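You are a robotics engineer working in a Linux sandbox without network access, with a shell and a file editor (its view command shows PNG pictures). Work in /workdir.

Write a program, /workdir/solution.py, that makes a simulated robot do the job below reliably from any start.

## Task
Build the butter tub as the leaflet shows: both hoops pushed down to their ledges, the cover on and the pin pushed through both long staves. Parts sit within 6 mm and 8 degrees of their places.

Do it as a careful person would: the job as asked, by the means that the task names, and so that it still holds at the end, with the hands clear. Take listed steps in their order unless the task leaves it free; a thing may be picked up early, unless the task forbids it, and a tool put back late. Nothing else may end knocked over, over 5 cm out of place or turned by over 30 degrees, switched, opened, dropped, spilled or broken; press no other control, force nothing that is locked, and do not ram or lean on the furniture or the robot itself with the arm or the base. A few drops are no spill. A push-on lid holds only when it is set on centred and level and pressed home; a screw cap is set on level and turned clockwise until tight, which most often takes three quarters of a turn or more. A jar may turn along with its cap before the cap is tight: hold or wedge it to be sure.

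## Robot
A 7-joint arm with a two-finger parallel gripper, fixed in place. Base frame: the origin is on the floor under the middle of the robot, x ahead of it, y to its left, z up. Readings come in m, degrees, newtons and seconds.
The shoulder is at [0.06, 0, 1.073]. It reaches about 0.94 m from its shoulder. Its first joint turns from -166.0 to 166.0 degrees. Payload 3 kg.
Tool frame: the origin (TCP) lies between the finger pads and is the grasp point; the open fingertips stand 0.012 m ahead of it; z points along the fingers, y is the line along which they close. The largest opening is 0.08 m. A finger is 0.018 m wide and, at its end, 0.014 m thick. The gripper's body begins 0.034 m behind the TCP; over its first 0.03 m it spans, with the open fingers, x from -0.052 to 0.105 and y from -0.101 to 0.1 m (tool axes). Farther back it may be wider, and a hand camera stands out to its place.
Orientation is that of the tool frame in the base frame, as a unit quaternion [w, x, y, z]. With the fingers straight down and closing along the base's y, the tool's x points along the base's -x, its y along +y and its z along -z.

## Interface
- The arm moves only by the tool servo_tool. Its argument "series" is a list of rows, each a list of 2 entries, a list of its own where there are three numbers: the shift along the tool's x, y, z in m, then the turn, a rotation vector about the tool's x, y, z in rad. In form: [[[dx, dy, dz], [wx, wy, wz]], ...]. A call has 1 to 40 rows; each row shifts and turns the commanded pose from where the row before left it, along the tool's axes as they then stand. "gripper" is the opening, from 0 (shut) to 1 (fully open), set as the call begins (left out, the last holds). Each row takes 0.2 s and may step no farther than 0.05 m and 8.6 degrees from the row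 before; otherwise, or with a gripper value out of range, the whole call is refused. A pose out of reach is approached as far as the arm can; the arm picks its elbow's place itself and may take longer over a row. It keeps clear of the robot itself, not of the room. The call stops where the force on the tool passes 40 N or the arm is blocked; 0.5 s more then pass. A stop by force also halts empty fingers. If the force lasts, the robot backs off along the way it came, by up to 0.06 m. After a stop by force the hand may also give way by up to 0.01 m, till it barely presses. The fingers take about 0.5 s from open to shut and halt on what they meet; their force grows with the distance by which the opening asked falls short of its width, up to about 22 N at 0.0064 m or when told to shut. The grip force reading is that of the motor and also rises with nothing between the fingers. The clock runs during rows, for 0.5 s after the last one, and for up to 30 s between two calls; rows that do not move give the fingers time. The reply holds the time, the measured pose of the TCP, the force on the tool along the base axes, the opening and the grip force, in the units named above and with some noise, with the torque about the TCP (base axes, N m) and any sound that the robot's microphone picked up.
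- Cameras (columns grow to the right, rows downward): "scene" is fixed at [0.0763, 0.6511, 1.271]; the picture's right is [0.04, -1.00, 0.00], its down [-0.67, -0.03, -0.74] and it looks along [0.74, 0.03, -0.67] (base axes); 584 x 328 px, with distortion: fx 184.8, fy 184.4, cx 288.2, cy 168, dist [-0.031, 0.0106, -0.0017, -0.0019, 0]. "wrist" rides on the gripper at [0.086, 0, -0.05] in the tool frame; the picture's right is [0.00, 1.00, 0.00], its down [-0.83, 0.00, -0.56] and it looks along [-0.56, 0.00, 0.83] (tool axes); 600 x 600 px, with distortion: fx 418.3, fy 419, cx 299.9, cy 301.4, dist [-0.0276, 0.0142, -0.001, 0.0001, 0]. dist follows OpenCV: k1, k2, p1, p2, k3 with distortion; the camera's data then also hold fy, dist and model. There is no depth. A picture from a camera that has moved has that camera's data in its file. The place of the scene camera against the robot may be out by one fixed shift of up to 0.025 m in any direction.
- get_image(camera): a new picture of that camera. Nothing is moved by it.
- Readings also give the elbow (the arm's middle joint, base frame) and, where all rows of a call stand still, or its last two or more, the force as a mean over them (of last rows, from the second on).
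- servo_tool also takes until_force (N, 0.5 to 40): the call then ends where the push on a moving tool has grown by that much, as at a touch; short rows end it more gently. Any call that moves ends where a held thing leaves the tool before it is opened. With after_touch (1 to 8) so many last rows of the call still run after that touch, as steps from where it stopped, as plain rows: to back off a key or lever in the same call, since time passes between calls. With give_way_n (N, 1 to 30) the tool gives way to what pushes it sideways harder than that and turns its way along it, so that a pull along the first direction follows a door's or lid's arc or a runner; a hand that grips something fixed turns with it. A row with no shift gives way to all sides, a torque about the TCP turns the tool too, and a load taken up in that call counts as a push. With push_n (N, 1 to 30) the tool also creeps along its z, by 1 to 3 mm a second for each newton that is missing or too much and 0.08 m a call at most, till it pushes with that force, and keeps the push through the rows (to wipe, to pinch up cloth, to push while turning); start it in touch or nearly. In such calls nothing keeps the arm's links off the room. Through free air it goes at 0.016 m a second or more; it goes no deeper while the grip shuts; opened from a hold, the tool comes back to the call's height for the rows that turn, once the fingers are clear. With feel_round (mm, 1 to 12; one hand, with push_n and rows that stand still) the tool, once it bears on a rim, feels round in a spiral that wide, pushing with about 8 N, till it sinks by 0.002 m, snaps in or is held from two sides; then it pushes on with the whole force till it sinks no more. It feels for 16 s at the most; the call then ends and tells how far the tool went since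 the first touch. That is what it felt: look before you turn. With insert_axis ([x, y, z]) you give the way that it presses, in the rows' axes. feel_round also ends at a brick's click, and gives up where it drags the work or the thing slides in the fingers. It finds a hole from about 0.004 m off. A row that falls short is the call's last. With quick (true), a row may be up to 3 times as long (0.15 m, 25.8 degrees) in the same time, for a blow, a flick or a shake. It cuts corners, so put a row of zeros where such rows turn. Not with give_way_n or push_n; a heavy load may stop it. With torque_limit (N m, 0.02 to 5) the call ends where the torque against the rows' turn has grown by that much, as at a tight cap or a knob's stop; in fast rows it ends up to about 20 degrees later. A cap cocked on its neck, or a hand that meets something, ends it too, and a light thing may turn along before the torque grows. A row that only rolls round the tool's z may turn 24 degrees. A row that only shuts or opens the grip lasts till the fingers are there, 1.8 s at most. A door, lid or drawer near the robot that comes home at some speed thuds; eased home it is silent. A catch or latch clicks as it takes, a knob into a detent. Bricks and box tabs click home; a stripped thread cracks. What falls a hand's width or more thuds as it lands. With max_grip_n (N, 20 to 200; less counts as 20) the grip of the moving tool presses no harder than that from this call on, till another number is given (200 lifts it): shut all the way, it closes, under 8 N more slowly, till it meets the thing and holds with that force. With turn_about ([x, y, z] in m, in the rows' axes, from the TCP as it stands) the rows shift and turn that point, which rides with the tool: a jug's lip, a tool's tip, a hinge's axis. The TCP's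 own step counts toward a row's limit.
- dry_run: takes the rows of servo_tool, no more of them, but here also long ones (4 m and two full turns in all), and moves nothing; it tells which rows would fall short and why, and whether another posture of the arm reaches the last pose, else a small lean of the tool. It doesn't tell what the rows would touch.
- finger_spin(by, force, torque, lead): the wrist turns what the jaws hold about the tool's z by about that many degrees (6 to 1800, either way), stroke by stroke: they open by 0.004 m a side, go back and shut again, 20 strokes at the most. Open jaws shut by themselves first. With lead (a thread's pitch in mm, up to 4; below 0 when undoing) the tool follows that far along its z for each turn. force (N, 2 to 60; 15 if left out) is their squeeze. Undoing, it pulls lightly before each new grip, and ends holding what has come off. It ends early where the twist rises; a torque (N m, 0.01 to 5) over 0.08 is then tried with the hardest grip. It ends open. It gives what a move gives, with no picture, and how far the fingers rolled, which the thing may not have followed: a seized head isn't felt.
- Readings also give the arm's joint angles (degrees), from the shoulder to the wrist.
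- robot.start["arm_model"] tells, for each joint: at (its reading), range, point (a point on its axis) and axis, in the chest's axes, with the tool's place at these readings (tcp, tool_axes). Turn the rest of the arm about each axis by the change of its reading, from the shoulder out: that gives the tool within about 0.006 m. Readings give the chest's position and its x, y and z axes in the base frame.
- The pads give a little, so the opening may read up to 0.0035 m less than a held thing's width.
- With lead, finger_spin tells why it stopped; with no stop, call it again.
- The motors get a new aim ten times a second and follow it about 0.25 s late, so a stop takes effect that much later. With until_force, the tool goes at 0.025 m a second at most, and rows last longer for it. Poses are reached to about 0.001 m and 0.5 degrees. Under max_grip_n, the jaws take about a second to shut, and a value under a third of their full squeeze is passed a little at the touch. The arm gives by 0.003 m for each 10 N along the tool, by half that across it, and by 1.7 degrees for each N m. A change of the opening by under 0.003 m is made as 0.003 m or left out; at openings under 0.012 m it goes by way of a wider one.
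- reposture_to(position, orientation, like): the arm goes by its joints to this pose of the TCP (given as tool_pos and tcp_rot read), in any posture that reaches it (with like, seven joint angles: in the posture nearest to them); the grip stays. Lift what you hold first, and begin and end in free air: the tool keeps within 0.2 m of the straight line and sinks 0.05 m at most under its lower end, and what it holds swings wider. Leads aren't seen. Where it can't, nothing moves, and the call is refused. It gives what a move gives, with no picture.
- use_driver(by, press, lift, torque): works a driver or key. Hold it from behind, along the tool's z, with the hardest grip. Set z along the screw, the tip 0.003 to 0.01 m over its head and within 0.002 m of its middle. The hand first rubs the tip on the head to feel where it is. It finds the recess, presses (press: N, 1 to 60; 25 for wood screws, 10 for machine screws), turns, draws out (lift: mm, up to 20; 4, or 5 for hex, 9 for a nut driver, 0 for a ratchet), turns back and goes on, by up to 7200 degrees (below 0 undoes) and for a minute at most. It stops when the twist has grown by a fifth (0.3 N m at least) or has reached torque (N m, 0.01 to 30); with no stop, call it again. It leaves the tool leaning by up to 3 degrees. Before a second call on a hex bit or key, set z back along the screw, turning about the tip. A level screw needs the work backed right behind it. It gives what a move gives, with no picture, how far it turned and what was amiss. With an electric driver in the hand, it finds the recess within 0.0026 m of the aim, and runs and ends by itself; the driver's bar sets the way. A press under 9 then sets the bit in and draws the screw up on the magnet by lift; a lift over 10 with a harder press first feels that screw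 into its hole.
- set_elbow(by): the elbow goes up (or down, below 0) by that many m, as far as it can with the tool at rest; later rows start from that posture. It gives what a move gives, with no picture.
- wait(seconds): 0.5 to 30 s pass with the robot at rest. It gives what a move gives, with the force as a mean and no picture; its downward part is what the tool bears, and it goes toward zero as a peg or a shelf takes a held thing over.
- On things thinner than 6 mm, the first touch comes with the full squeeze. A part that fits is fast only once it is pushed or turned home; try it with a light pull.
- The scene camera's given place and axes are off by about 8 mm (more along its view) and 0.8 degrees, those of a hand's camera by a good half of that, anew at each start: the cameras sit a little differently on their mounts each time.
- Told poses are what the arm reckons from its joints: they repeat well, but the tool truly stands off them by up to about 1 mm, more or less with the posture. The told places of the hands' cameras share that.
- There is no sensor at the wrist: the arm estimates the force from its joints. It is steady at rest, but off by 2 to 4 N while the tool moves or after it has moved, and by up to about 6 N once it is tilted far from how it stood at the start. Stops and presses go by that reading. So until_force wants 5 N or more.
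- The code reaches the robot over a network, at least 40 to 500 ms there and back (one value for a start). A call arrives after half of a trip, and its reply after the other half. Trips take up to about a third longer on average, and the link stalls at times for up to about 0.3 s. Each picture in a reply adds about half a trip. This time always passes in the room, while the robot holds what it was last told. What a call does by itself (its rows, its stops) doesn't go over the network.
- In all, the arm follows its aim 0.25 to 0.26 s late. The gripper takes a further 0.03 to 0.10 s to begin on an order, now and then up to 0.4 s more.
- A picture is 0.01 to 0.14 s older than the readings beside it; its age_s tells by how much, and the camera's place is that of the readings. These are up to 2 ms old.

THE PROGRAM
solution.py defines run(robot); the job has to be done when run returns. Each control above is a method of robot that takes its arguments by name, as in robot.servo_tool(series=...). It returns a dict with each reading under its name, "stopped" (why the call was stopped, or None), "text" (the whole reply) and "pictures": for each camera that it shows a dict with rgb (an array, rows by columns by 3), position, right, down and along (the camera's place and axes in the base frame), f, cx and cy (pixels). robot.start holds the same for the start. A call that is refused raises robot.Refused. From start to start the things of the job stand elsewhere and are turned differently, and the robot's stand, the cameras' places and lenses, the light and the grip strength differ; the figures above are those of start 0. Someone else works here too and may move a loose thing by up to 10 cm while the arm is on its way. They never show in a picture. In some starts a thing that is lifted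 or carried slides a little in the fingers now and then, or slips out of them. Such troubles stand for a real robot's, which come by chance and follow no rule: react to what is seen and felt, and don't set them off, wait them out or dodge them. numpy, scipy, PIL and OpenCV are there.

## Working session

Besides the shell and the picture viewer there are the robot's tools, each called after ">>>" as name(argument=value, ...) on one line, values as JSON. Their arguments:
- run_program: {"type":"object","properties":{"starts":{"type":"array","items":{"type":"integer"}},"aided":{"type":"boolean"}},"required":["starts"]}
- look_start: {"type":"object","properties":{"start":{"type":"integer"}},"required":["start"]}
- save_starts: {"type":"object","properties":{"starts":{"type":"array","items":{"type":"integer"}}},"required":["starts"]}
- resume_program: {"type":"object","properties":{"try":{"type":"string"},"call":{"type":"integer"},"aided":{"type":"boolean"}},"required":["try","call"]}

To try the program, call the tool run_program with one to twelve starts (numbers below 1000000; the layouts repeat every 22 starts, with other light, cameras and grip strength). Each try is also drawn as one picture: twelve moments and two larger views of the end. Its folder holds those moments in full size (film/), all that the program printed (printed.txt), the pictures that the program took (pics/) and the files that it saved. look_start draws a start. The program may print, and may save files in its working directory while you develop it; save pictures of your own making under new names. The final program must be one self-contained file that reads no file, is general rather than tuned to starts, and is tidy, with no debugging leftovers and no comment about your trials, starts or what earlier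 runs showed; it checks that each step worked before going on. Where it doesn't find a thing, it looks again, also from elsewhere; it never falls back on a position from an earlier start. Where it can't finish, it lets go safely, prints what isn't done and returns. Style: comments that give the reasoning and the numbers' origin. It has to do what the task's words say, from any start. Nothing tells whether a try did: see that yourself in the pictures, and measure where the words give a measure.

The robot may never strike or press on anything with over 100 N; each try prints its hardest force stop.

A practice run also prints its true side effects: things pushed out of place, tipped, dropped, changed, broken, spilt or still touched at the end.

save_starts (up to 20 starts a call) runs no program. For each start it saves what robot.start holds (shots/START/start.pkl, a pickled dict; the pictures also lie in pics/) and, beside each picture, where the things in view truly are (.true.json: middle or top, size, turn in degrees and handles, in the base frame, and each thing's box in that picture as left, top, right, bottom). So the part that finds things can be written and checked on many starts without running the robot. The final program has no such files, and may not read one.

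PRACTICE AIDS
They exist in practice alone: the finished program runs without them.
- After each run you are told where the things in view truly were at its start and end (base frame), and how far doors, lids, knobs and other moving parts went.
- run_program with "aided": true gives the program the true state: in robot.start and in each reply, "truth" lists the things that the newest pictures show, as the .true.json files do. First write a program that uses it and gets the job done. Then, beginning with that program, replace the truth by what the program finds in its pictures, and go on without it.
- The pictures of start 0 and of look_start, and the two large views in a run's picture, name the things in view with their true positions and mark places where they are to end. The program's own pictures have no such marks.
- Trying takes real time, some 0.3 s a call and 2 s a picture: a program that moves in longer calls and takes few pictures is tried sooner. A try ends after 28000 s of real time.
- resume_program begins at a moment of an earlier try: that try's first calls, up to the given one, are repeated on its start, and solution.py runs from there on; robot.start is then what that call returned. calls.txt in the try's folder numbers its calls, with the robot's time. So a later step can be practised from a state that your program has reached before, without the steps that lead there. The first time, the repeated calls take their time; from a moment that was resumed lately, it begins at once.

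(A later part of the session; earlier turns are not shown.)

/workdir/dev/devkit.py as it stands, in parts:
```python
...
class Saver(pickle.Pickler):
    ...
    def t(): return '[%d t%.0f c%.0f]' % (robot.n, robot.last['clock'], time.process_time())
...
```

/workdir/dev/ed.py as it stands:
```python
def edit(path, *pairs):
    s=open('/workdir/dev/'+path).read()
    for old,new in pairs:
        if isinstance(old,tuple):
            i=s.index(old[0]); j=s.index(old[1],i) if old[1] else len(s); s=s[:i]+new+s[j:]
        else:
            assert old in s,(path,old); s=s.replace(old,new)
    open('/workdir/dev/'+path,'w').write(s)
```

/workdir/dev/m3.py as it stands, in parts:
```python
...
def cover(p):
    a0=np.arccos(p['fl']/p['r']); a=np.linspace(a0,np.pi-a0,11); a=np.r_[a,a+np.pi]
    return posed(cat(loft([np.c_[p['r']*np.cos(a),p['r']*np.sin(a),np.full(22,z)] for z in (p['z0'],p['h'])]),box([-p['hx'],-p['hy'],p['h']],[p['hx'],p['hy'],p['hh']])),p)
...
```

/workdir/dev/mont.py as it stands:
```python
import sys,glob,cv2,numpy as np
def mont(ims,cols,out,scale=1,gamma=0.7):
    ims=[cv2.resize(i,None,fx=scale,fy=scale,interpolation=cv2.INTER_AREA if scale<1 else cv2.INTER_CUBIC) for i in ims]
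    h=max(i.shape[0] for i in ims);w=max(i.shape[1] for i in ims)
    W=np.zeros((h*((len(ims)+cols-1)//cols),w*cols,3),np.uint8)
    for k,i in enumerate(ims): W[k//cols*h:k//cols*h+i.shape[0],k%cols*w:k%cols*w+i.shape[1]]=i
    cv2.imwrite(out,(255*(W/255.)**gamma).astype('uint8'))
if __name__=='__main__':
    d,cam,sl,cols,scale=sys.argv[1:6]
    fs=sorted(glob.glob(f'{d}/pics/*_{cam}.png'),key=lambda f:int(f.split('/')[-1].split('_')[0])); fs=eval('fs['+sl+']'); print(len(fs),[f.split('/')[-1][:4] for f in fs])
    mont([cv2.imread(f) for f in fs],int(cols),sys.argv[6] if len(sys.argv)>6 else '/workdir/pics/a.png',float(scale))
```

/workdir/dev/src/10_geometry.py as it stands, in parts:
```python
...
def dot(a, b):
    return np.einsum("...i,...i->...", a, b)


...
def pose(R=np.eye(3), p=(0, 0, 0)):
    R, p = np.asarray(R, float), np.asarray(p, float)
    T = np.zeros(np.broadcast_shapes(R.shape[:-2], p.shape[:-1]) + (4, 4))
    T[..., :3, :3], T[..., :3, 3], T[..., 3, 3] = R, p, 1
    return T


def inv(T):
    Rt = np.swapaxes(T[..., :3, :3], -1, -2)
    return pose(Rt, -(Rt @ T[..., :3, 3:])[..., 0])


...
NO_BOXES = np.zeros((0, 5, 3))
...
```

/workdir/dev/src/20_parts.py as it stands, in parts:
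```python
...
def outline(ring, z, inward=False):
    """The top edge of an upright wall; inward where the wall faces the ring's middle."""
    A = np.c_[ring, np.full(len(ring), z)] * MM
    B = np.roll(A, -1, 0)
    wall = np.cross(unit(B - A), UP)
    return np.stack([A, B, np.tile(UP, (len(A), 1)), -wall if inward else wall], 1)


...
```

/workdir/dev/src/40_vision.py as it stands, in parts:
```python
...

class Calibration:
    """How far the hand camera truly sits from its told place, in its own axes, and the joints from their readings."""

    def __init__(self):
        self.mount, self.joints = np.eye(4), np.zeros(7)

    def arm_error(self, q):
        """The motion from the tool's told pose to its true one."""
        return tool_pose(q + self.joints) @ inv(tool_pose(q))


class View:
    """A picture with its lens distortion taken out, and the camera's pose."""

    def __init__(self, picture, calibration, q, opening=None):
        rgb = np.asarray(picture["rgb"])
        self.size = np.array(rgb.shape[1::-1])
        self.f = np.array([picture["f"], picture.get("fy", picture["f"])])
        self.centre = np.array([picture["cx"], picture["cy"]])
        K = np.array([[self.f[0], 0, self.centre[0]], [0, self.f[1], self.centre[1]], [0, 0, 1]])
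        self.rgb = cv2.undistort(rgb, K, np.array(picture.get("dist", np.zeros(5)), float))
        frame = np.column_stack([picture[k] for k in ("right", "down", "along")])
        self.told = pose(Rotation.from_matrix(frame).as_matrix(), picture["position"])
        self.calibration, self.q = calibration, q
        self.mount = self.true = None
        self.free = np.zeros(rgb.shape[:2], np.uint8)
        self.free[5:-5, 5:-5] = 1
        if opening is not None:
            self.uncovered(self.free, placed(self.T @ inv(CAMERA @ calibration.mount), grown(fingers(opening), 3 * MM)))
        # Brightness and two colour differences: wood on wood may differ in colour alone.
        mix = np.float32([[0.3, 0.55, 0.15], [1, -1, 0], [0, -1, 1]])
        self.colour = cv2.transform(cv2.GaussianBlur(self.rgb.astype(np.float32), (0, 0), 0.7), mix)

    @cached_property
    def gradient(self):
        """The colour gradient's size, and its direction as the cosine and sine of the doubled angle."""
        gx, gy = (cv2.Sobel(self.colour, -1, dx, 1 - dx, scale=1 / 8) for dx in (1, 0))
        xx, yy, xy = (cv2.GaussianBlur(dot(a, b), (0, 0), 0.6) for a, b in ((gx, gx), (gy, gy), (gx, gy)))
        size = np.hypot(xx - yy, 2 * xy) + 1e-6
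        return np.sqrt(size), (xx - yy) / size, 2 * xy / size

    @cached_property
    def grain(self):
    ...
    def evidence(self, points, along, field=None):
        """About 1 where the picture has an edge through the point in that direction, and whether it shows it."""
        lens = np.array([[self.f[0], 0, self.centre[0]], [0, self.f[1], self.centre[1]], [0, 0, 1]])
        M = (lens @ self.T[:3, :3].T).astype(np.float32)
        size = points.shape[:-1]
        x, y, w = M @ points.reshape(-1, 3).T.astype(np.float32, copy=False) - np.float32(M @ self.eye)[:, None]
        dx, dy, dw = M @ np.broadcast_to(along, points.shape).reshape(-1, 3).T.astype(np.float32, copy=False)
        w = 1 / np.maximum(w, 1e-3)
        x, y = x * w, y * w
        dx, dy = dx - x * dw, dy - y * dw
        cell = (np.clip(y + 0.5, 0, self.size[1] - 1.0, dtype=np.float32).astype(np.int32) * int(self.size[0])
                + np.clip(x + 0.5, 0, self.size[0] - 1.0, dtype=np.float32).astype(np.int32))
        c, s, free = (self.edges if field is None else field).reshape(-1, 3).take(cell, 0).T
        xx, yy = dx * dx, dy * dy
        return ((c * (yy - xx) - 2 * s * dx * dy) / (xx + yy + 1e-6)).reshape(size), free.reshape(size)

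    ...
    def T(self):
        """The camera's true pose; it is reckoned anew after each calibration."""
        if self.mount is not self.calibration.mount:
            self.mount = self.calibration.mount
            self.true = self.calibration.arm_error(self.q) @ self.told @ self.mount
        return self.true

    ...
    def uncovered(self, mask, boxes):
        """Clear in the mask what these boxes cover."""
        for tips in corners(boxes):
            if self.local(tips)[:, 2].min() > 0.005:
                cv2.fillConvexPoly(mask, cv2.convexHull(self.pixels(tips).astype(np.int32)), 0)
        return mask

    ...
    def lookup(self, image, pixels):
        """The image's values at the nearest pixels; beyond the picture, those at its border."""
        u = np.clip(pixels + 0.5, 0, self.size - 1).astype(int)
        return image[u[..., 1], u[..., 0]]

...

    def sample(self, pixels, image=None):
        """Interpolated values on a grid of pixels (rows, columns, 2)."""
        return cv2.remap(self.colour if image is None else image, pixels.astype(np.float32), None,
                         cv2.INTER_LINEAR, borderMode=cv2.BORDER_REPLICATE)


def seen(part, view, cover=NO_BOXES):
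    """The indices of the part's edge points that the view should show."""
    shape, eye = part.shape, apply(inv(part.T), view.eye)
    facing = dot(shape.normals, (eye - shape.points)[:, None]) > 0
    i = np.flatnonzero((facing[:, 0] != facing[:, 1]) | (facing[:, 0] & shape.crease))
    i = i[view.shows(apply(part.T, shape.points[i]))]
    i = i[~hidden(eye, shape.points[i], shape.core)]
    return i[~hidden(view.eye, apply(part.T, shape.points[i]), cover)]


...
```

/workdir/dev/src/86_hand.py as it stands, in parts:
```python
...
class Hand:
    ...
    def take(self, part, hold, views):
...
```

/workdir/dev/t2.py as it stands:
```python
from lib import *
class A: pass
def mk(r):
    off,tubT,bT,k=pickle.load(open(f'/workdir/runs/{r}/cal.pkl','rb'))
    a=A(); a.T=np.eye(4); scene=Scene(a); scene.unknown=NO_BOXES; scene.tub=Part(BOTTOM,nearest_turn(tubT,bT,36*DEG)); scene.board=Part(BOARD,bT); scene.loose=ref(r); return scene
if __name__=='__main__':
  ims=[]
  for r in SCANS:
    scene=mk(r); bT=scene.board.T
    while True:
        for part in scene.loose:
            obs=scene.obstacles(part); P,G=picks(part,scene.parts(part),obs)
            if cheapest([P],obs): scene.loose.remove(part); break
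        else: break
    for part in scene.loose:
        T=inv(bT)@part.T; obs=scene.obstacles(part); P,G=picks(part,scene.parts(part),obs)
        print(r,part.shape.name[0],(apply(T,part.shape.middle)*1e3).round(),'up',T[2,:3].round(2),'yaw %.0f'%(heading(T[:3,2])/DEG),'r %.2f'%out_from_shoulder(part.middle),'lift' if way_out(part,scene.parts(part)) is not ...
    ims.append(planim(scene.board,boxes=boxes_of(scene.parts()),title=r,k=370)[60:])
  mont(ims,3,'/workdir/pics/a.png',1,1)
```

```bash
cd /workdir/runs; ls -d 039* ; ls -la 039_start16 | head -20; cat 039_start16/printed.txt | tail; tail -3 039_start16/calls.txt; tail -5 039_start16/trace.txt; df -h /workdir /tmp; free -m; du -sh /workdir/runs; ps aux --sort=-%mem | head -8
```

```text
039_start0
039_start15
039_start16
039_start18
039_start19
039_start20
039_start21
039_start7
total 1684
drwxr-xr-x  4 agent agent    4096 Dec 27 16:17 .
drwxr-xr-x 74 agent agent    4096 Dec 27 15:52 ..
-rw-r--r--  1 agent agent    1737 Jan  1  1970 calls.txt
drwxr-xr-x  2 agent agent    4096 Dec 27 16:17 film
-rw-r--r--  1 agent agent 1458417 Jan  1  1970 film.png
drwxr-xr-x  2 agent agent    4096 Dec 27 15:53 pics
-rw-r--r--  1 agent agent       0 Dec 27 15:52 printed.txt
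-rw-r--r--  1 agent agent    1515 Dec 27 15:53 q.txt
-rw-r--r--  1 agent agent  168788 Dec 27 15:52 solution.py
-rw-r--r--  1 agent agent     238 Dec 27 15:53 trace.txt
-rw-r--r--  1 agent agent   60185 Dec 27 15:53 truth.txt
82 90.1 s servo_tool
83 90.9 s servo_tool
84 91.1 s get_image
CAL [-0.8 -0.7 -5.3] [ 0.12 -0.23  0.  ] [-0.    0.09  0.02 -0.01  0.04  0.02  0.  ] [0.4531 0.3957 0.7299] s0.79 0.72
CAL [-0.7 -1.  -5.4] [ 0.07 -0.25 -0.03] [ 0.    0.05  0.06  0.01  0.06  0.02 -0.  ] [0.4528 0.3961 0.7301] s0.77 0.66
Filesystem      Size  Used Avail Use% Mounted on
/dev/vda        252G  5.6G   76G   7% /
/dev/vda        252G  5.6G   76G   7% /
               total        used        free      shared  buff/cache   available
Mem:            3984         348        3670          13         178        3635
Swap:              0           0           0
4.1G	/workdir/runs
USER       PID %CPU %MEM    VSZ   RSS TTY      STAT START   TIME COMMAND
root         1  0.4  0.3  67548 14996 ?        S<Ll 07:33   2:20 /process_api --firecracker-init --addr 0.0.0.0:2024 --max-ws-buffer-size 32768 --block-local-connections --log-vsock-port 5002 --control-vsock-port 5001 --listen-vsock-port 2024 --tcp-readiness-only --auth-required
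agent    20623  0.0  0.1   7112  4236 ?        R    16:19   0:00 ps aux --sort=-%mem
agent      445  0.0  0.0   6064  3284 ?        Ss   07:33   0:01 bash /dev/fd/3
agent    20609  0.0  0.0   6064  3276 ?        S    16:19   0:00 bash /dev/fd/3
agent    20624  0.0  0.0   7696  3252 ?        S    16:19   0:00 head -8
agent    20610  0.0  0.0   5804  2852 ?        S    16:19   0:00 bash /dev/fd/3
```

```bash
cd /workdir/runs; for d in 039_*; do echo $d; ls -la --time-style=full-iso $d | tail -n +2 | cut -c24-; done; cat 039_start15/trace.txt | tail -5; dmesg 2>/dev/null | tail -5; cat 038_start16/trace.txt | head -4 | cut -c1-200
```

```text
039_start0
nt   4096 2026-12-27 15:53:15.075427115 +0000 .
nt   4096 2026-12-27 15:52:38.559425575 +0000 ..
nt   4096 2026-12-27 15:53:46.035428421 +0000 .link
nt   4096 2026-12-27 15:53:46.018056464 +0000 pics
nt      0 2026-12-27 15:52:38.875425588 +0000 printed.txt
nt   1584 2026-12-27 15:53:46.087428423 +0000 q.txt
nt 168788 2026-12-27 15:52:38.564569878 +0000 solution.py
nt    238 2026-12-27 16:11:11.355472511 +0000 trace.txt
nt  62538 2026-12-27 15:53:46.087428423 +0000 truth.txt
039_start15
nt   4096 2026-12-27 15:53:15.659427139 +0000 .
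nt   4096 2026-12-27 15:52:38.559425575 +0000 ..
nt   4096 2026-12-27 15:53:45.539428400 +0000 .link
nt   4096 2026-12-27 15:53:45.534144818 +0000 pics
nt      0 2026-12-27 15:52:35.715425455 +0000 printed.txt
nt   1630 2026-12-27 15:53:45.579428401 +0000 q.txt
nt 168788 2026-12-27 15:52:35.359315915 +0000 solution.py
nt    238 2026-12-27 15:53:52.091428676 +0000 trace.txt
nt  62086 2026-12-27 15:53:45.579428401 +0000 truth.txt
039_start16
nt    4096 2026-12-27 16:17:39.751488892 +0000 .
nt    4096 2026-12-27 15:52:38.559425575 +0000 ..
nt    1737 1970-01-01 00:00:00.000000000 +0000 calls.txt
nt    4096 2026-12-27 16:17:39.235488871 +0000 film
nt 1458417 1970-01-01 00:00:00.000000000 +0000 film.png
nt    4096 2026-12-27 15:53:17.510121244 +0000 pics
nt       0 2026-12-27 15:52:18.200221072 +0000 printed.txt
nt    1515 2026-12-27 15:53:17.523427218 +0000 q.txt
nt  168788 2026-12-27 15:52:17.804653949 +0000 solution.py
nt     238 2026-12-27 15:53:18.727427269 +0000 trace.txt
nt   60185 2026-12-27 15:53:17.523427218 +0000 truth.txt
039_start18
nt   4096 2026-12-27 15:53:07.603426800 +0000 .
nt   4096 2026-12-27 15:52:38.559425575 +0000 ..
nt   4096 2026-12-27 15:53:38.067428085 +0000 .link
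nt   4096 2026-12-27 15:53:38.060911803 +0000 pics
nt      0 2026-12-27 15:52:18.465352202 +0000 printed.txt
nt   1626 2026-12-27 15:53:38.095428086 +0000 q.txt
nt 168788 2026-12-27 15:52:18.128530581 +0000 solution.py
nt    238 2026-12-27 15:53:41.403428225 +0000 trace.txt
nt  63907 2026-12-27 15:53:38.095428086 +0000 truth.txt
039_start19
nt   4096 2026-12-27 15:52:55.267426279 +0000 .
nt   4096 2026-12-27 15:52:38.559425575 +0000 ..
nt   4096 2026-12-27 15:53:23.363733261 +0000 .link
nt   4096 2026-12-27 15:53:23.362754000 +0000 pics
nt      0 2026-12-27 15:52:18.497879765 +0000 printed.txt
nt   1569 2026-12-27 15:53:23.375427465 +0000 q.txt
nt 168788 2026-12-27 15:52:18.160845184 +0000 solution.py
nt    238 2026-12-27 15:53:24.791427525 +0000 trace.txt
nt  60031 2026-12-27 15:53:23.375427465 +0000 truth.txt
039_start20
nt   4096 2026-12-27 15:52:57.747426384 +0000 .
nt   4096 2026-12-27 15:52:38.559425575 +0000 ..
nt   4096 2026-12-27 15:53:25.047427535 +0000 .link
nt   4096 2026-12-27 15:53:25.042090521 +0000 pics
nt      0 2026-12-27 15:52:17.940037776 +0000 printed.txt
nt   1569 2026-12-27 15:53:25.071427536 +0000 q.txt
nt 168788 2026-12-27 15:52:17.559161114 +0000 solution.py
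nt    232 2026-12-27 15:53:26.655427603 +0000 trace.txt
nt  59692 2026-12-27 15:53:25.071427536 +0000 truth.txt
039_start21
nt   4096 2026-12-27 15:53:13.963427068 +0000 .
nt   4096 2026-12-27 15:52:38.559425575 +0000 ..
nt   4096 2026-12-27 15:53:41.431428227 +0000 .link
nt   4096 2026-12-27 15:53:41.430034023 +0000 pics
nt      0 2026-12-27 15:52:38.133373740 +0000 printed.txt
nt   1575 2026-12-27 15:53:41.451428227 +0000 q.txt
nt 168788 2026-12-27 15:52:36.028297634 +0000 solution.py
nt    244 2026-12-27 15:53:44.495428356 +0000 trace.txt
nt  59978 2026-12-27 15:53:41.451428227 +0000 truth.txt
039_start7
nt   4096 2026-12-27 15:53:18.315427252 +0000 .
nt   4096 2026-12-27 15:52:38.559425575 +0000 ..
nt   4096 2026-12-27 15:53:45.995428419 +0000 .link
nt   4096 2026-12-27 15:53:45.981938649 +0000 pics
nt      0 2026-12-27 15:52:38.865606703 +0000 printed.txt
nt   1682 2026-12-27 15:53:46.035428421 +0000 q.txt
nt 168788 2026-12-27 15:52:38.533414926 +0000 solution.py
nt    241 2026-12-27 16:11:11.355472511 +0000 trace.txt
nt  64148 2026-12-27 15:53:46.035428421 +0000 truth.txt
CAL [ 1.8 -0.5  3.1] [ 0.5  -0.09  0.32] [ 0.    0.04  0.11  0.01  0.03 -0.02  0.01] [0.5227 0.3943 0.7297] s0.57 0.61
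CAL [ 1.9 -0.7  3.1] [ 0.49 -0.12  0.28] [ 0.    0.02  0.1   0.01  0.06 -0.04  0.01] [0.5228 0.3946 0.7298] s0.57 0.54
CAL [-0.7 -0.6 -4.9] [ 0.13 -0.22  0.01] [ 0.    0.1  -0.01  0.01  0.    0.01  0.01] [0.4533 0.3954 0.7292] s0.80 0.72
CAL [-0.9 -1.  -5.5] [ 0.07 -0.22 -0.06] [0.   0.05 0.05 0.   0.06 0.04 0.01] [0.4528 0.396  0.7302] s0.78 0.66
[90 t98 c40] SEARCH 26 missing {'long stave': -1, 'short stave': 1} strays 0 UNSEEN [('short stave', [-432.0, -165.0, 5.0], 103), ('address label', [709.0, 80.0, 65.0], 0), ('pasta box', [699.0, -60.0
   update short stave True s0.88 6 [-0.  -0.1 -0.2] [-0.   0.1  0. ]
```

```bash
cd /workdir/dev; sed -n 1,342p src/50_finding.py
```

```text
# ------------------------------------------------------------------ finding the parts


def level_grid(middle, half, cell, z):
    ticks = np.arange(-half, half, cell)
    x, y = np.meshgrid(ticks + middle[0], ticks + middle[1])
    return np.dstack([x, y, np.full_like(x, z)]).astype(np.float32)


def peaks(image, count, apart_cells=9):
    """The highest local maxima as (row, column) pairs."""
    rows, columns = np.nonzero(image >= cv2.dilate(image, np.ones((apart_cells, apart_cells))))
    order = np.argsort(-image[rows, columns])[:count]
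    return list(zip(rows[order], columns[order]))


def spot_tub(view):
    """The best match in one picture of the bottom's pale floor within its dark groove, at any distance."""
    ticks = np.arange(-18, 19) * 4.0
    r, a = np.hypot(ticks, ticks[:, None]), np.arctan2(ticks[:, None], ticks)
    sector = np.floor(a / (np.pi / 3)) % 6
    light = np.log(view.colour[..., 0] + 5)
    found = []
    for depth in 0.2 * 1.06 ** np.arange(23):
        ahead = view.eye + depth * view.T[:3, 2] / max(-view.T[2, 2], 0.5)
        grid = level_grid(ahead, 1.1 * depth, 4 * MM, view.eye[2] - depth)
        flat = view.sample(view.pixels(grid), light)
        steps = []
        for k in range(6):
            floor, groove = (sector == k) & (r < 50) & (r > 30), (sector == k) & (r > 57) & (r < 65)
            steps.append(cv2.filter2D(flat, -1, floor / floor.sum() - groove / groove.sum()))
        # The weakest sector is left out: a stave may hide it.
        contrast = np.sort(steps, 0)[1:4].mean(0) * view.shows(grid)
        found += [(contrast[cell], grid[cell]) for cell in peaks(contrast, 2)]
    found.sort(key=lambda f: -f[0])
    floors = [rate(fit(Part(FLOOR, pose(rot(2, yaw), place - 26 * MM * UP)), [view], reaches=(10, 8, 5, 3, 2),
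                       stiffness=LEVEL / 25), [view]) for _, place in found[:5] for yaw in (0, 12 * DEG, 24 * DEG)]
    best = max(floors, key=lambda floor: floor.gain)
    tub = fit(Part(BOTTOM, best.T), [view], reaches=(2, 2), stiffness=LEVEL / 25)
    tub.score = best.score
    return tub


def nearest_turn(T, like, period):
    """A symmetric part's pose, turned about its z by whole periods to lie nearest to another."""
    angle = heading(T[:3, :3].T @ like[:3, 0])
    return T @ pose(rot(2, np.round(angle / period) * period))


def lay(shape, top, views, middle, half, heights, yaws, count, without=NO_BOXES, cell=2.5 * MM):
    """Likely poses of a level part: its edges at the height top are correlated with the pictures' edges."""
    on_top = (np.abs(shape.points[:, 2] - top) < MM) & (np.abs(shape.along[:, 2]) < 0.1)
    found = []
    for z in heights:
        grid = level_grid(middle, half, cell, z + top)
        field = np.zeros((2,) + grid.shape[:2], np.float32)
        looks = np.ones(grid.shape[:2], np.float32)
        for view in views:
            edges = view.broad_edges(without)
            for k in range(4):
                value, shown = view.evidence(grid, level_dir(k * np.pi / 4), edges)
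                field[k % 2] += value if k < 2 else -value
            looks += shown
        field /= looks
        for yaw in yaws:
            xy = np.round(shape.points[on_top] @ rot(2, yaw).T / cell).astype(int)[:, :2]
            reach = np.abs(xy).max()
            angle = 2 * (heading(shape.along[on_top]) + yaw)
            match = 0
            for plane, wave in zip(field, (np.cos(angle), np.sin(angle))):
                kernel = np.zeros((2 * reach + 1,) * 2, np.float32)
                np.add.at(kernel, (xy[:, 1] + reach, xy[:, 0] + reach), wave)
                match = match + cv2.filter2D(plane, -1, kernel, borderType=cv2.BORDER_CONSTANT)
            found += [(match[c], pose(rot(2, yaw), grid[c] - top * UP)) for c in peaks(match, count)]
    found.sort(key=lambda f: -f[0])
    parts = []
    for _, T in found:
        near = [p for p in parts if apart(T, p.T)[0] < 0.04]
        if len(parts) < count and len(near) < 3 and not any(close_to(T, p.T, 0.012, 20 * DEG) for p in near):
            parts.append(Part(shape, T))
    return parts


def showing(views, point, most=10):
    """The views that have the point in the picture, the nearest first."""
    return sorted((v for v in views if v.shows(point)), key=lambda v: norm(v.eye - point))[:most]


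def space_lines(views, floor, ceiling):
    """Straight edges in space (n, 2, 3): segments paired across two views and borne out by the others."""
    f = np.linspace(0.08, 0.92, 7)[:, None]
    rays = [view.rays(view.segments) for view in views]
    planes = [unit(np.cross(r[:, 0], r[:, 1])) for r in rays]
    lines, merits = [np.zeros((0, 2, 3))], [np.zeros(0)]
    for a, view in enumerate(views):
        others = sorted((b for b, v in enumerate(views) if norm(v.eye - view.eye) > 0.03),
                        key=lambda b: norm(views[b].eye - view.eye))[:7]
        source, ends = [np.zeros(0, int)], [np.zeros((0, 2, 3))]
        for b in others[:5]:
            slant = rays[a] @ planes[b].T
            depth = planes[b] @ (views[b].eye - view.eye) / np.where(np.abs(slant) < 1e-9, 1e-9, slant)
            z = view.eye[2] + depth * rays[a][..., 2:]
            i, j = np.nonzero(((z > floor) & (z < ceiling) & (depth > 0.08)).all(1)
                              & (np.abs(planes[a] @ planes[b].T) < np.cos(7 * DEG)))
            P = view.eye + depth[i, :, j, None] * rays[a][i]
            start, way = views[b].segments[j, 0], views[b].segments[j, 1] - views[b].segments[j, 0]
            s = dot(views[b].pixels(P) - start[:, None], way[:, None]) / dot(way, way)[:, None]
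            shared = np.minimum(s[:, 1], 1) - np.maximum(s[:, 0], 0)
            keep = shared > 0.4 * np.maximum(1, s[:, 1] - s[:, 0])
            source.append(i[keep])
            ends.append(P[keep])
        source, ends = np.concatenate(source), np.concatenate(ends)
        way = ends[:, 1:] - ends[:, :1]
        points = ends[:, :1] + f * way
        found = np.zeros(len(ends))
        looks = np.zeros(len(ends))
        for b in others:
            value, shown = views[b].evidence(points, way)
            found += np.clip(value, 0, 1).mean(1) ** 2
            looks += shown.mean(1)
        # One of the views is the pair's own, so it proves nothing.
        merit = (found - 0.8) / np.maximum(looks - 1, min(2, len(views) - 2))
        order = np.argsort(-merit)
        best = order[np.unique(source[order], return_index=True)[1]]
        best = best[merit[best] > 0.3]
        lines.append(ends[best])
        merits.append(merit[best])
    return merged(np.concatenate(lines), np.concatenate(merits))


def merged(lines, merits):
    """Drop lines that lie along a better one; gives the rest, and how many stand behind each."""
    length = norm(lines[:, 1] - lines[:, 0], axis=1)
    left, kept, votes = np.ones(len(lines), bool), [], []
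    for k in np.argsort(-merits * np.sqrt(length)):
        if left[k]:
            offset = lines - lines[k].mean(0)
            s = offset @ unit(lines[k, 1] - lines[k, 0])
            same = left & ((dot(offset, offset) - s * s < (2.5 * MM) ** 2) & (np.abs(s) < length[k] / 2 + 0.012)).all(1)
            left &= ~same
            kept.append(k)
            votes.append(same.sum())
    return lines[kept], np.array(votes, int)


def rough_scores(shape, poses, fields):
    """A quick score for many poses: the mean evidence at a few of the edge points that face the cameras."""
    i = shape.sparse
    normals, offsets = shape.normals[i], dot(shape.normals[i], shape.points[i, None])
    out = []
    for T in np.array_split(poses.astype(np.float32), len(poses) // 1500 + 1):
        turn = np.swapaxes(T[:, :3, :3], 1, 2)
        points, along = np.float32(shape.points[i]) @ turn + T[:, None, :3, 3], np.float32(shape.along[i]) @ turn
        found = total = 0
        for view, field in fields:
            eye = dot(turn, (view.eye - T[:, :3, 3])[:, None])
            facing = (eye @ normals[:, 0].T > offsets[:, 0]) | (eye @ normals[:, 1].T > offsets[:, 1])
            value, shown = view.evidence(points, along, field)
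            found += np.minimum(value, 1) * facing
            total += facing * (0.25 + 0.75 * shown)
        # A guess that merely runs along one strong line must not pass for a part: its weakest region counts double.
        shares = found @ shape.regions / (total @ shape.regions + 1)
        out.append(0.6 * shares.mean(1) + 0.4 * shares.min(1))
    return np.concatenate(out)


def poses_along(shape, line, floor):
    """Poses that lay one of the shape's straight edges along a line in space, in all turns about it."""
    length = norm(line[1] - line[0])
    along = unit(line[1] - line[0])
    frame = pose(axes(along, UP if abs(along[2]) < 0.9 else (1, 0, 0)), line.mean(0))
    poses = [np.zeros((0, 4, 4))]
    for start, end, turns in shape.anchors:
        spare = norm(end - start) - length
        if -8 * MM < spare < max(1.2 * length, 0.015):
            rolls = frame @ pose(rot(2, np.arange(turns) * 2 * np.pi / turns))
            for sign in (1, -1):
                for slide in (0,) if spare < 7 * MM else (-spare / 2, spare / 2):
                    own = pose(axes(sign * (end - start), (1, 0.01, 0)), (start + end) / 2 + slide * unit(end - start))
                    poses.append(rolls @ inv(own))
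    poses = np.concatenate(poses)
    low = apply(poses, shape.points[shape.sparse])[..., 2].min(1) - floor
    return poses[(low > -7 * MM) & (low < 0.05)]


def climb(shape, poses, merit, sizes=(2.5, 2.5, 1.5, 1.5, 1)):
    """Improve rough poses by small steps (sizes, in mm) along and about each of their own axes."""
    scores = merit(poses)
    for size in sizes:
        steps = np.concatenate([np.eye(6), -np.eye(6)]) * size * MM * [1, 1, 1, 18, 18, 50]
        moves = np.array([nudged(np.eye(4), shape.middle, step) for step in steps])
        trial = merit((poses[:, None] @ moves).reshape(-1, 4, 4)).reshape(-1, 12)
        # Try all the helpful steps at once as well.
        ahead, back = trial[:, :6], trial[:, 6:]
        helps = np.sign(ahead - back) * (np.maximum(ahead, back) > scores[:, None])
        R = from_rotvec(helps @ steps[:6, 3:])
        joint = poses @ pose(R, shape.middle - R @ shape.middle + helps @ steps[:6, :3])
        options = np.concatenate([poses[:, None] @ moves, joint[:, None], poses[:, None]], 1)
        trial = np.c_[trial, merit(joint), scores]
        poses, scores = options[np.arange(len(poses)), trial.argmax(1)], trial.max(1)
    return poses, scores


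def upright_edges(fields, grid, count=25):
    """Places on a level grid above which the pictures show an upright edge.

    A standing stave is seen end on from above, so its sides seldom give long segments.
    """
    found = looks = 0
    for height in np.linspace(0.03, 0.12, 6):
        for view, field in fields.items():
            value, shown = view.evidence(grid + np.float32(height * UP), UP, field)
            found, looks = found + np.minimum(value, 1), looks + shown
    return [grid[cell] for cell in peaks(np.float32(found / (looks + 12)), count, 7)]


def poses_standing(shape, foot, heights):
    """Poses of a stave that stands with one of its sides at this place."""
    turns = pose(rot(2, np.arange(36) * 10 * DEG))
    return np.concatenate([pose(p=(*foot[:2], z)) @ turns @ pose(p=(-4 * MM, side * 0.019, 0))
                           for z in heights for side in (-1, 1)])


def rough_guesses(shape, seeds, fields):
    """Parts with rough scores, from the best few poses of each seed (an array of poses)."""
    groups = {}
    for poses in filter(len, seeds):
        near = showing(fields, apply(poses, shape.middle[None])[:, 0].mean(0), 7)
        if len(near) > 1:
            scores = rough_scores(shape, poses, [(view, fields[view]) for view in near[:5]])
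            groups.setdefault(frozenset(near), []).append(poses[np.argsort(-scores)[:4]])
    guesses = []
    for near, poses in groups.items():
        merit = partial(rough_scores, shape, fields=[(view, fields[view]) for view in near])
        guesses += [Part(shape, T, score) for T, score in zip(*climb(shape, np.concatenate(poses), merit))]
    return guesses


HALF_TURNS = (np.eye(3), rot(0, np.pi), rot(2, np.pi), rot(1, np.pi))


def turned_staves(shape, middle):
    """The four ways in which a stave may fill the same slab; middle is the pose of the slab's middle."""
    return [Part(shape, middle @ pose(R) @ pose(p=(-4.5 * MM, 0, -shape.height / 2))) for R in HALF_TURNS]


def slab(stave):
    return stave.T @ pose(p=(4.5 * MM, 0, stave.shape.height / 2))


def best_turn(stave, views, cover):
    """Fit all four ways of lying. The best one comes back, with its lead over the next as a share."""
    rivals = [rate(fit(p, views, cover, (4, 3, 2, 2)), views, cover) for p in turned_staves(stave.shape, slab(stave))]
    rivals.sort(key=lambda p: -p.gain)
    rivals[0].lead = (rivals[0].gain - rivals[1].gain) / max(rivals[0].gain, 100)
    return rivals[0]


def clash(part, others, depth=2.5 * MM):
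    """Whether the part would reach into one of the others."""
    fixed = solid(others)
    return len(fixed) > 0 and gaps(placed(part.T, part.shape.core), fixed).min() < -depth


def find_board(tub, views):
    """The board lies under the tub, square with one of the floor's ten flats, unless the tub was moved."""
    turns = np.arange(10) * 36 * DEG
    for guess in (lambda: [Part(BOARD, tub.T @ pose(rot(2, turn))) for turn in turns],
                  lambda: lay(BOARD, RACK_HEIGHT * MM, views, tub.middle, 0.5, [tub.T[2, 3]], np.arange(180) * 2 * DEG, 12)):
        boards = [rate(fit(board, views, reaches=(5, 4, 3, 2, 2), stiffness=LEVEL), views) for board in guess()]
        board = max(boards, key=lambda b: b.gain)
        if board.score > 0.35:
            return board
    return None


def slid_poses(part, views, reach, turn, count=8):
    """Likely poses of a part that may have been slid and turned by up to so much."""
    shifts = level_grid((0, 0), reach, reach / 40, 0)
    fields = [(view, view.broad_edges(), seen(part, view)[::4]) for view in views]
    found = []
    for T in part.T @ pose(rot(2, np.unique(np.linspace(-turn, turn, 17)))):
        merit = sum(view.evidence(shifts[:, :, None] + np.float32(apply(T, part.shape.points[i])),
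                                  part.shape.along[i] @ T[:3, :3].T, field)[0].sum(2) for view, field, i in fields)
        found += [(merit[cell], shifted(T, shifts[cell])) for cell in peaks(np.float32(merit), 2)]
    return [T for _, T in sorted(found, key=lambda f: -f[0])[:count]]


def unexplained(lines, parts, within=3 * MM):
    """Which lines do not run along or within one of the parts."""
    if not len(lines) or not parts:
        return np.ones(len(lines), bool)
    points = lines[:, :1] + np.linspace(0.1, 0.9, 5)[:, None] * (lines[:, 1:] - lines[:, :1])
    return (point_gaps(points.reshape(-1, 3), boxes_of(parts)).min(1).reshape(-1, 5) > within).mean(1) > 0.3


def find_staves(lines, views, known, floor, grid, wanted):
    """Up to so many staves that the known parts leave unexplained; those found first may hide the later ones."""
    staves = []
    lines = lines[(norm(lines[:, 1] - lines[:, 0], axis=1) > 0.022) & (lines[..., 2].max(1) > floor + 3 * MM)]
    tried = []
    for attempt in range(4):
        lines = lines[unexplained(lines, known + staves, 2.5 * MM)]
        taken = grown(boxes_of(small(known + staves)), 1.5 * MM)
        fields = {view: view.broad_edges(taken) for view in views}
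        feet = upright_edges(fields, grid) if attempt else []
        guesses = []
        for shape in (SHORT, LONG):
            seeds = [poses_along(shape, line, floor) for line in lines]
            seeds += [poses_standing(shape, foot, (floor, floor + BOARD_THICKNESS)) for foot in feet]
            guesses += rough_guesses(shape, seeds, fields)
        count, misses = len(staves), 0
        for guess in sorted(guesses, key=lambda g: -g.score):
            if guess.score < 0.15 or misses >= (25 if attempt else 3) or len(staves) >= wanted:
                break
            if clash(guess, known + staves) or any(same_slab(guess, p, 6 * MM, 15 * DEG) for p in tried):
                continue
            start, stave = Part(guess.shape, guess.T), settle(guess, views, known + staves)
            if stave:
                staves.append(stave)
            else:
                misses += 1
                tried += [start] * (attempt > 0)
        if len(staves) >= wanted or (attempt and len(staves) == count):
            break
    return staves


def busy_share(stave, views, cover):
    """The share of the stave's broad faces on which the views show edges; a true stave's faces are plain."""
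    y, z = np.meshgrid((-9, -3, 3, 9), [h for h in np.r_[14:46:6, 63:90:6, 106:146:6] if h * MM < stave.shape.height - 0.01])
    busy = []
    for view in views:
        facing = unit(apply(inv(stave.T), view.eye) - stave.shape.middle)[0]
        if abs(facing) > 0.55:
            x = (facing > 0) * np.where(z < 53, 14, np.where(z < 96, 11, 8))
            points = apply(stave.T, np.c_[x.ravel(), y.ravel(), z.ravel()] * MM)
            u = view.pixels(points[view.shows(points) & ~hidden(view.eye, points, cover)])
            busy += list(view.lookup(view.gradient[0], u) > 3.5 * view.grain)
    return np.mean(busy) if len(busy) >= 20 else 0.0
```

```bash
cd /workdir/dev; grep -n "\.colour\|\.gradient\|\.dullness\|\.rgb\|\.edges\b\|\.sample(" src/*.py lib.py devkit.py | grep -v "shape.edges\|stave.edges\|self.edges = \|BOTTOM.edges\|p.shape).edges" | cut -c1-170; cat reg.py; (time python reg.py > o1.txt) 2>&1 | grep real; tail -30 o1.txt | cut -c1-220
```

```text
src/40_vision.py:24:        self.rgb = cv2.undistort(rgb, K, np.array(picture.get("dist", np.zeros(5)), float))
src/40_vision.py:35:        self.colour = cv2.transform(cv2.GaussianBlur(self.rgb.astype(np.float32), (0, 0), 0.7), mix)
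src/40_vision.py:40:        gx, gy = (cv2.Sobel(self.colour, -1, dx, 1 - dx, scale=1 / 8) for dx in (1, 0))
src/40_vision.py:48:        return float(np.median(self.gradient[0][::5, ::5])) + 0.15
src/40_vision.py:53:        size, c, s = self.gradient
src/40_vision.py:56:        ridge = (size >= self.sample(grid + across, size)) & (size > self.sample(grid - across, size))
src/40_vision.py:63:        red, _, blue = cv2.split(np.log(cv2.GaussianBlur(self.rgb.astype(np.float32), (0, 0), 1) + 4))
src/40_vision.py:69:        return np.dstack([cv2.GaussianBlur(self.edges[..., :2] * free[..., None], (0, 0), 1.6) * 1.55, free])
src/40_vision.py:74:        grey = np.clip(self.colour[..., 0] * 1.6 / self.grain, 0, None)
src/40_vision.py:92:        c, s, free = (self.edges if field is None else field).reshape(-1, 3).take(cell, 0).T
src/40_vision.py:137:        return cv2.remap(self.colour if image is None else image, pixels.astype(np.float32), None,
src/40_vision.py:163:    profile = sum(view.sample(line + np.float32(k * t[:, None])) for k in (-2, 0, 2))
src/40_vision.py:255:        tones = view.sample(view.pixels(points).reshape(len(poses), -1, 2), view.dullness)
src/50_finding.py:22:    light = np.log(view.colour[..., 0] + 5)
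src/50_finding.py:27:        flat = view.sample(view.pixels(grid), light)
src/50_finding.py:339:            busy += list(view.lookup(view.gradient[0], u) > 3.5 * view.grain)
src/50_finding.py:442:        found, looks = found + view.sample(pixels, view.dullness) * shown, looks + shown
lib.py:29:    im=cv2.warpAffine(view.rgb[...,::-1].copy(),M,tuple(int(x) for x in size*scale),flags=cv2.INTER_CUBIC)
from t2 import *
for r in (sys.argv[1:] or SCANS):
    sc=mk(r); sc.loose=[]; V,_,_=scan(r); t=time.time(); sc.search(V)
    print(r,'%.0fs'%(time.time()-t),{k.name:sc.missing(k) for k in KIT if sc.missing(k)},len(sc.strays))
    compare([p for p in sc.loose if p.shape in STAVES],truth(r))
real	7m8.644s
008_start111 48s {'short stave': 2} 47
   
   missed [('s', [0.012, 0.56, 0.794], 14), ('s', [0.271, 0.613, 0.792], 0)]
008_start112 41s {'short stave': 2} 31
   
   missed [('s', [0.165, 0.686, 0.792], 0), ('s', [0.209, 0.723, 0.792], 0)]
008_start113 34s {'long stave': -1, 'short stave': 1} 51
   9:BAD l s0.48 l0.10 d349.6 t91/94
   missed [('s', [0.513, 0.538, 0.792], 0)]
008_start114 38s {} 60
   
   missed []
008_start115 27s {'pin': 1} 43
   
   missed []
008_start119 36s {'short stave': 1} 40
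   6:ok l s0.59 l1.07 d2.4 t0/0 | 7:ok s s0.56 l1.23 d1.7 t0/0
   missed [('s', [0.287, 0.389, 0.792], 0)]
008_start120 35s {} 36
   9:BAD s s0.48 l0.36 d356.2 t148/94
   missed [('s', [0.143, 0.552, 0.793], 31)]
008_start121 32s {} 41
   
   missed []
008_start123 36s {} 69
   
   missed []
008_start128 31s {} 34
   7:ok s s0.60 l0.63 d1.5 t90/90
   missed []
```

```bash
cd /workdir/dev; cp o1.txt reg_base.txt; cat > e1.py <<'E'
from ed import edit
edit('src/40_vision.py',
('''    """A picture with its lens distortion taken out, and the camera's pose."""
''','''    """A picture with its lens distortion taken out, and the camera's pose.

    Some thirty are kept at a time, so their images are stored as small integers, in 64ths and in 40ths.
    """
'''),
("self.rgb = cv2.undistort(","rgb = cv2.undistort("),
(("        # Brightness and two colour differences","    @cached_property\n    def segments"),'''        self.colour = np.int16(np.round(64 * cv2.transform(cv2.GaussianBlur(np.float32(rgb), (0, 0), 0.7), COLOUR_MIX)))
        # The gradient that noise and wood grain give; most of a picture has no edge.
        self.grain = float(np.median(self.gradient()[0][::5, ::5])) + 0.15

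    @property
    def brightness(self):
        return self.colour[..., 0] / np.float32(64)

    def gradient(self):
        """The colour gradient's size, and its direction as the cosine and sine of the doubled angle."""
        gx, gy = (cv2.Sobel(self.colour, cv2.CV_32F, dx, 1 - dx, scale=1 / 8 / 64) for dx in (1, 0))
        xx, yy, xy = (cv2.GaussianBlur(dot(a, b), (0, 0), 0.6) for a, b in ((gx, gx), (gy, gy), (gx, gy)))
        size = np.hypot(xx - yy, 2 * xy) + 1e-6
        return np.sqrt(size), (xx - yy) / size, 2 * xy / size

    @cached_property
    def edges(self):
        """Thinned edges, smeared by a pixel, with their doubled angles: clutter sums to 0 along an outline.

        The last two layers tell where the picture is free, and where it is not plain.
        """
        size, c, s = self.gradient()
        across = np.dstack([np.sqrt(np.abs(1 + c) / 2), np.copysign(np.sqrt(np.abs(1 - c) / 2), s)])
        grid = np.dstack(np.meshgrid(*(np.arange(n, dtype=np.float32) for n in self.size)))
        ridge = (size >= self.sample(grid + across, size)) & (size > self.sample(grid - across, size))
        strength = ridge * np.clip(size / self.grain / 2.5 - 0.5, 0, 1) * self.free
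        smeared = cv2.GaussianBlur(np.dstack([strength * c, strength * s]), (0, 0), 1.1) * 2.5
        return np.int8(np.dstack([np.round(40 * smeared), self.free, size > 3.5 * self.grain]))

    def broad_edges(self, without=NO_BOXES):
        """The edges smeared more widely, for rough poses, less those that the given boxes cover."""
        free = self.uncovered(self.free.copy(), without)
        smeared = cv2.GaussianBlur(self.edges[..., :2] * np.float32(free[..., None]), (0, 0), 1.6) * 1.55
        return np.int8(np.dstack([np.round(smeared).clip(-127, 127), free, self.edges[..., 3]]))

    @cached_property
    def dullness(self):
        """High where the picture is dark and grey. A shadow darkens the wood but leaves its hue."""
        rgb = cv2.transform(cv2.GaussianBlur(np.float32(self.colour), (0, 0), 0.7), np.linalg.inv(COLOUR_MIX) / 64)
        red, _, blue = cv2.split(np.log(rgb + 4))
        return np.int16(np.round(64 * (blue - 2 * red)))

'''),
("np.clip(self.colour[..., 0] * 1.6 / self.grain, 0, None)","np.clip(self.brightness * 1.6 / self.grain, 0, None)"),
("c, s, free = (self.edges if field is None else field).reshape(-1, 3).take(cell, 0).T","c, s, free = np.float32((self.edges if field is None else field).reshape(-1, 4).take(cell, 0).T[:3])"),
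("/ (xx + yy + 1e-6)).reshape(size), free","/ (40 * (xx + yy) + 1e-5)).reshape(size), free"),
(('    def sample(self, pixels, image=None):','\n\ndef seen('),'''    def sample(self, pixels, image):
        """Interpolated values on a grid of pixels (rows, columns, 2)."""
        values = cv2.remap(image, np.float32(pixels), None, cv2.INTER_LINEAR, borderMode=cv2.BORDER_REPLICATE)
        return values / np.float32(64) if image.dtype == np.int16 else values
'''),
("view.sample(line + np.float32(k * t[:, None]))","view.sample(line + np.float32(k * t[:, None]), view.colour)"),
('''class Calibration:''','''# Brightness and two colour differences from red, green and blue: wood on wood may differ in colour alone.
COLOUR_MIX = np.float32([[0.3, 0.55, 0.15], [1, -1, 0], [0, -1, 1]])


class Calibration:'''),
("to them\n\n\n# Bright","to them\n\n# Bright"))
edit('src/50_finding.py',("np.log(view.colour[..., 0] + 5)","np.log(view.brightness + 5)"),
("view.lookup(view.gradient[0], u) > 3.5 * view.grain","view.lookup(view.edges, u)[:, 3]"))
edit('lib.py',("im=cv2.warpAffine(view.rgb[...,::-1].copy(),M","im=cv2.warpAffine(np.uint8(cv2.transform(np.float32(view.colour),np.linalg.inv(COLOUR_MIX)/64).clip(0,255))[...,::-1].copy(),M"))
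E
python e1.py; python t4.py 038_start15 97; sed -i 's/    def h(\*a/    def h(*a/' t4.py; (python reg.py 008_start111 008_start112 008_start113 008_start114 008_start115 > o1.txt & python reg.py 008_start119 008_start120 008_start121 008_start123 008_start128 > o2.txt; wait); cat o1.txt o2.txt | grep -v '^ *$' | cut -c1-200
```

```text
start 82 81
28 164 177
spot_tub peak +30 kept +0 167 196 0.7s
319 359 14
{'size': 16, 'f': 16, 'centre': 16, 'told': 128, 'calibration': False, 'q': 56, 'mount': 128, 'true': 128, 'free': 360000, 'colour': 2160000, 'grain': False, 'name': False, 'segments': 4992, 'edges': 1440000, 'dullness': 720000}
008_start111 46s {'short stave': 2} 46
   missed [('s', [0.012, 0.56, 0.794], 14), ('s', [0.271, 0.613, 0.792], 0)]
008_start112 38s {'short stave': 2} 32
   missed [('s', [0.165, 0.686, 0.792], 0), ('s', [0.209, 0.723, 0.792], 0)]
008_start113 34s {} 46
   9:ok s s0.53 l1.35 d1.8 t0/0
   missed []
008_start114 36s {} 60
   9:ok s s0.62 l1.01 d1.5 t0/0
   missed []
008_start115 28s {} 43
   missed []
008_start119 37s {'short stave': 1} 42
   6:ok l s0.59 l1.08 d2.4 t0/0 | 7:ok s s0.56 l1.22 d1.7 t0/0
   missed [('s', [0.287, 0.389, 0.792], 0)]
008_start120 34s {'short stave': 1} 39
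   missed [('s', [0.143, 0.552, 0.793], 31)]
008_start121 33s {} 39
   missed []
008_start123 36s {} 62
   missed []
008_start128 30s {} 34
   7:ok s s0.60 l0.64 d1.5 t90/90
   missed []
```

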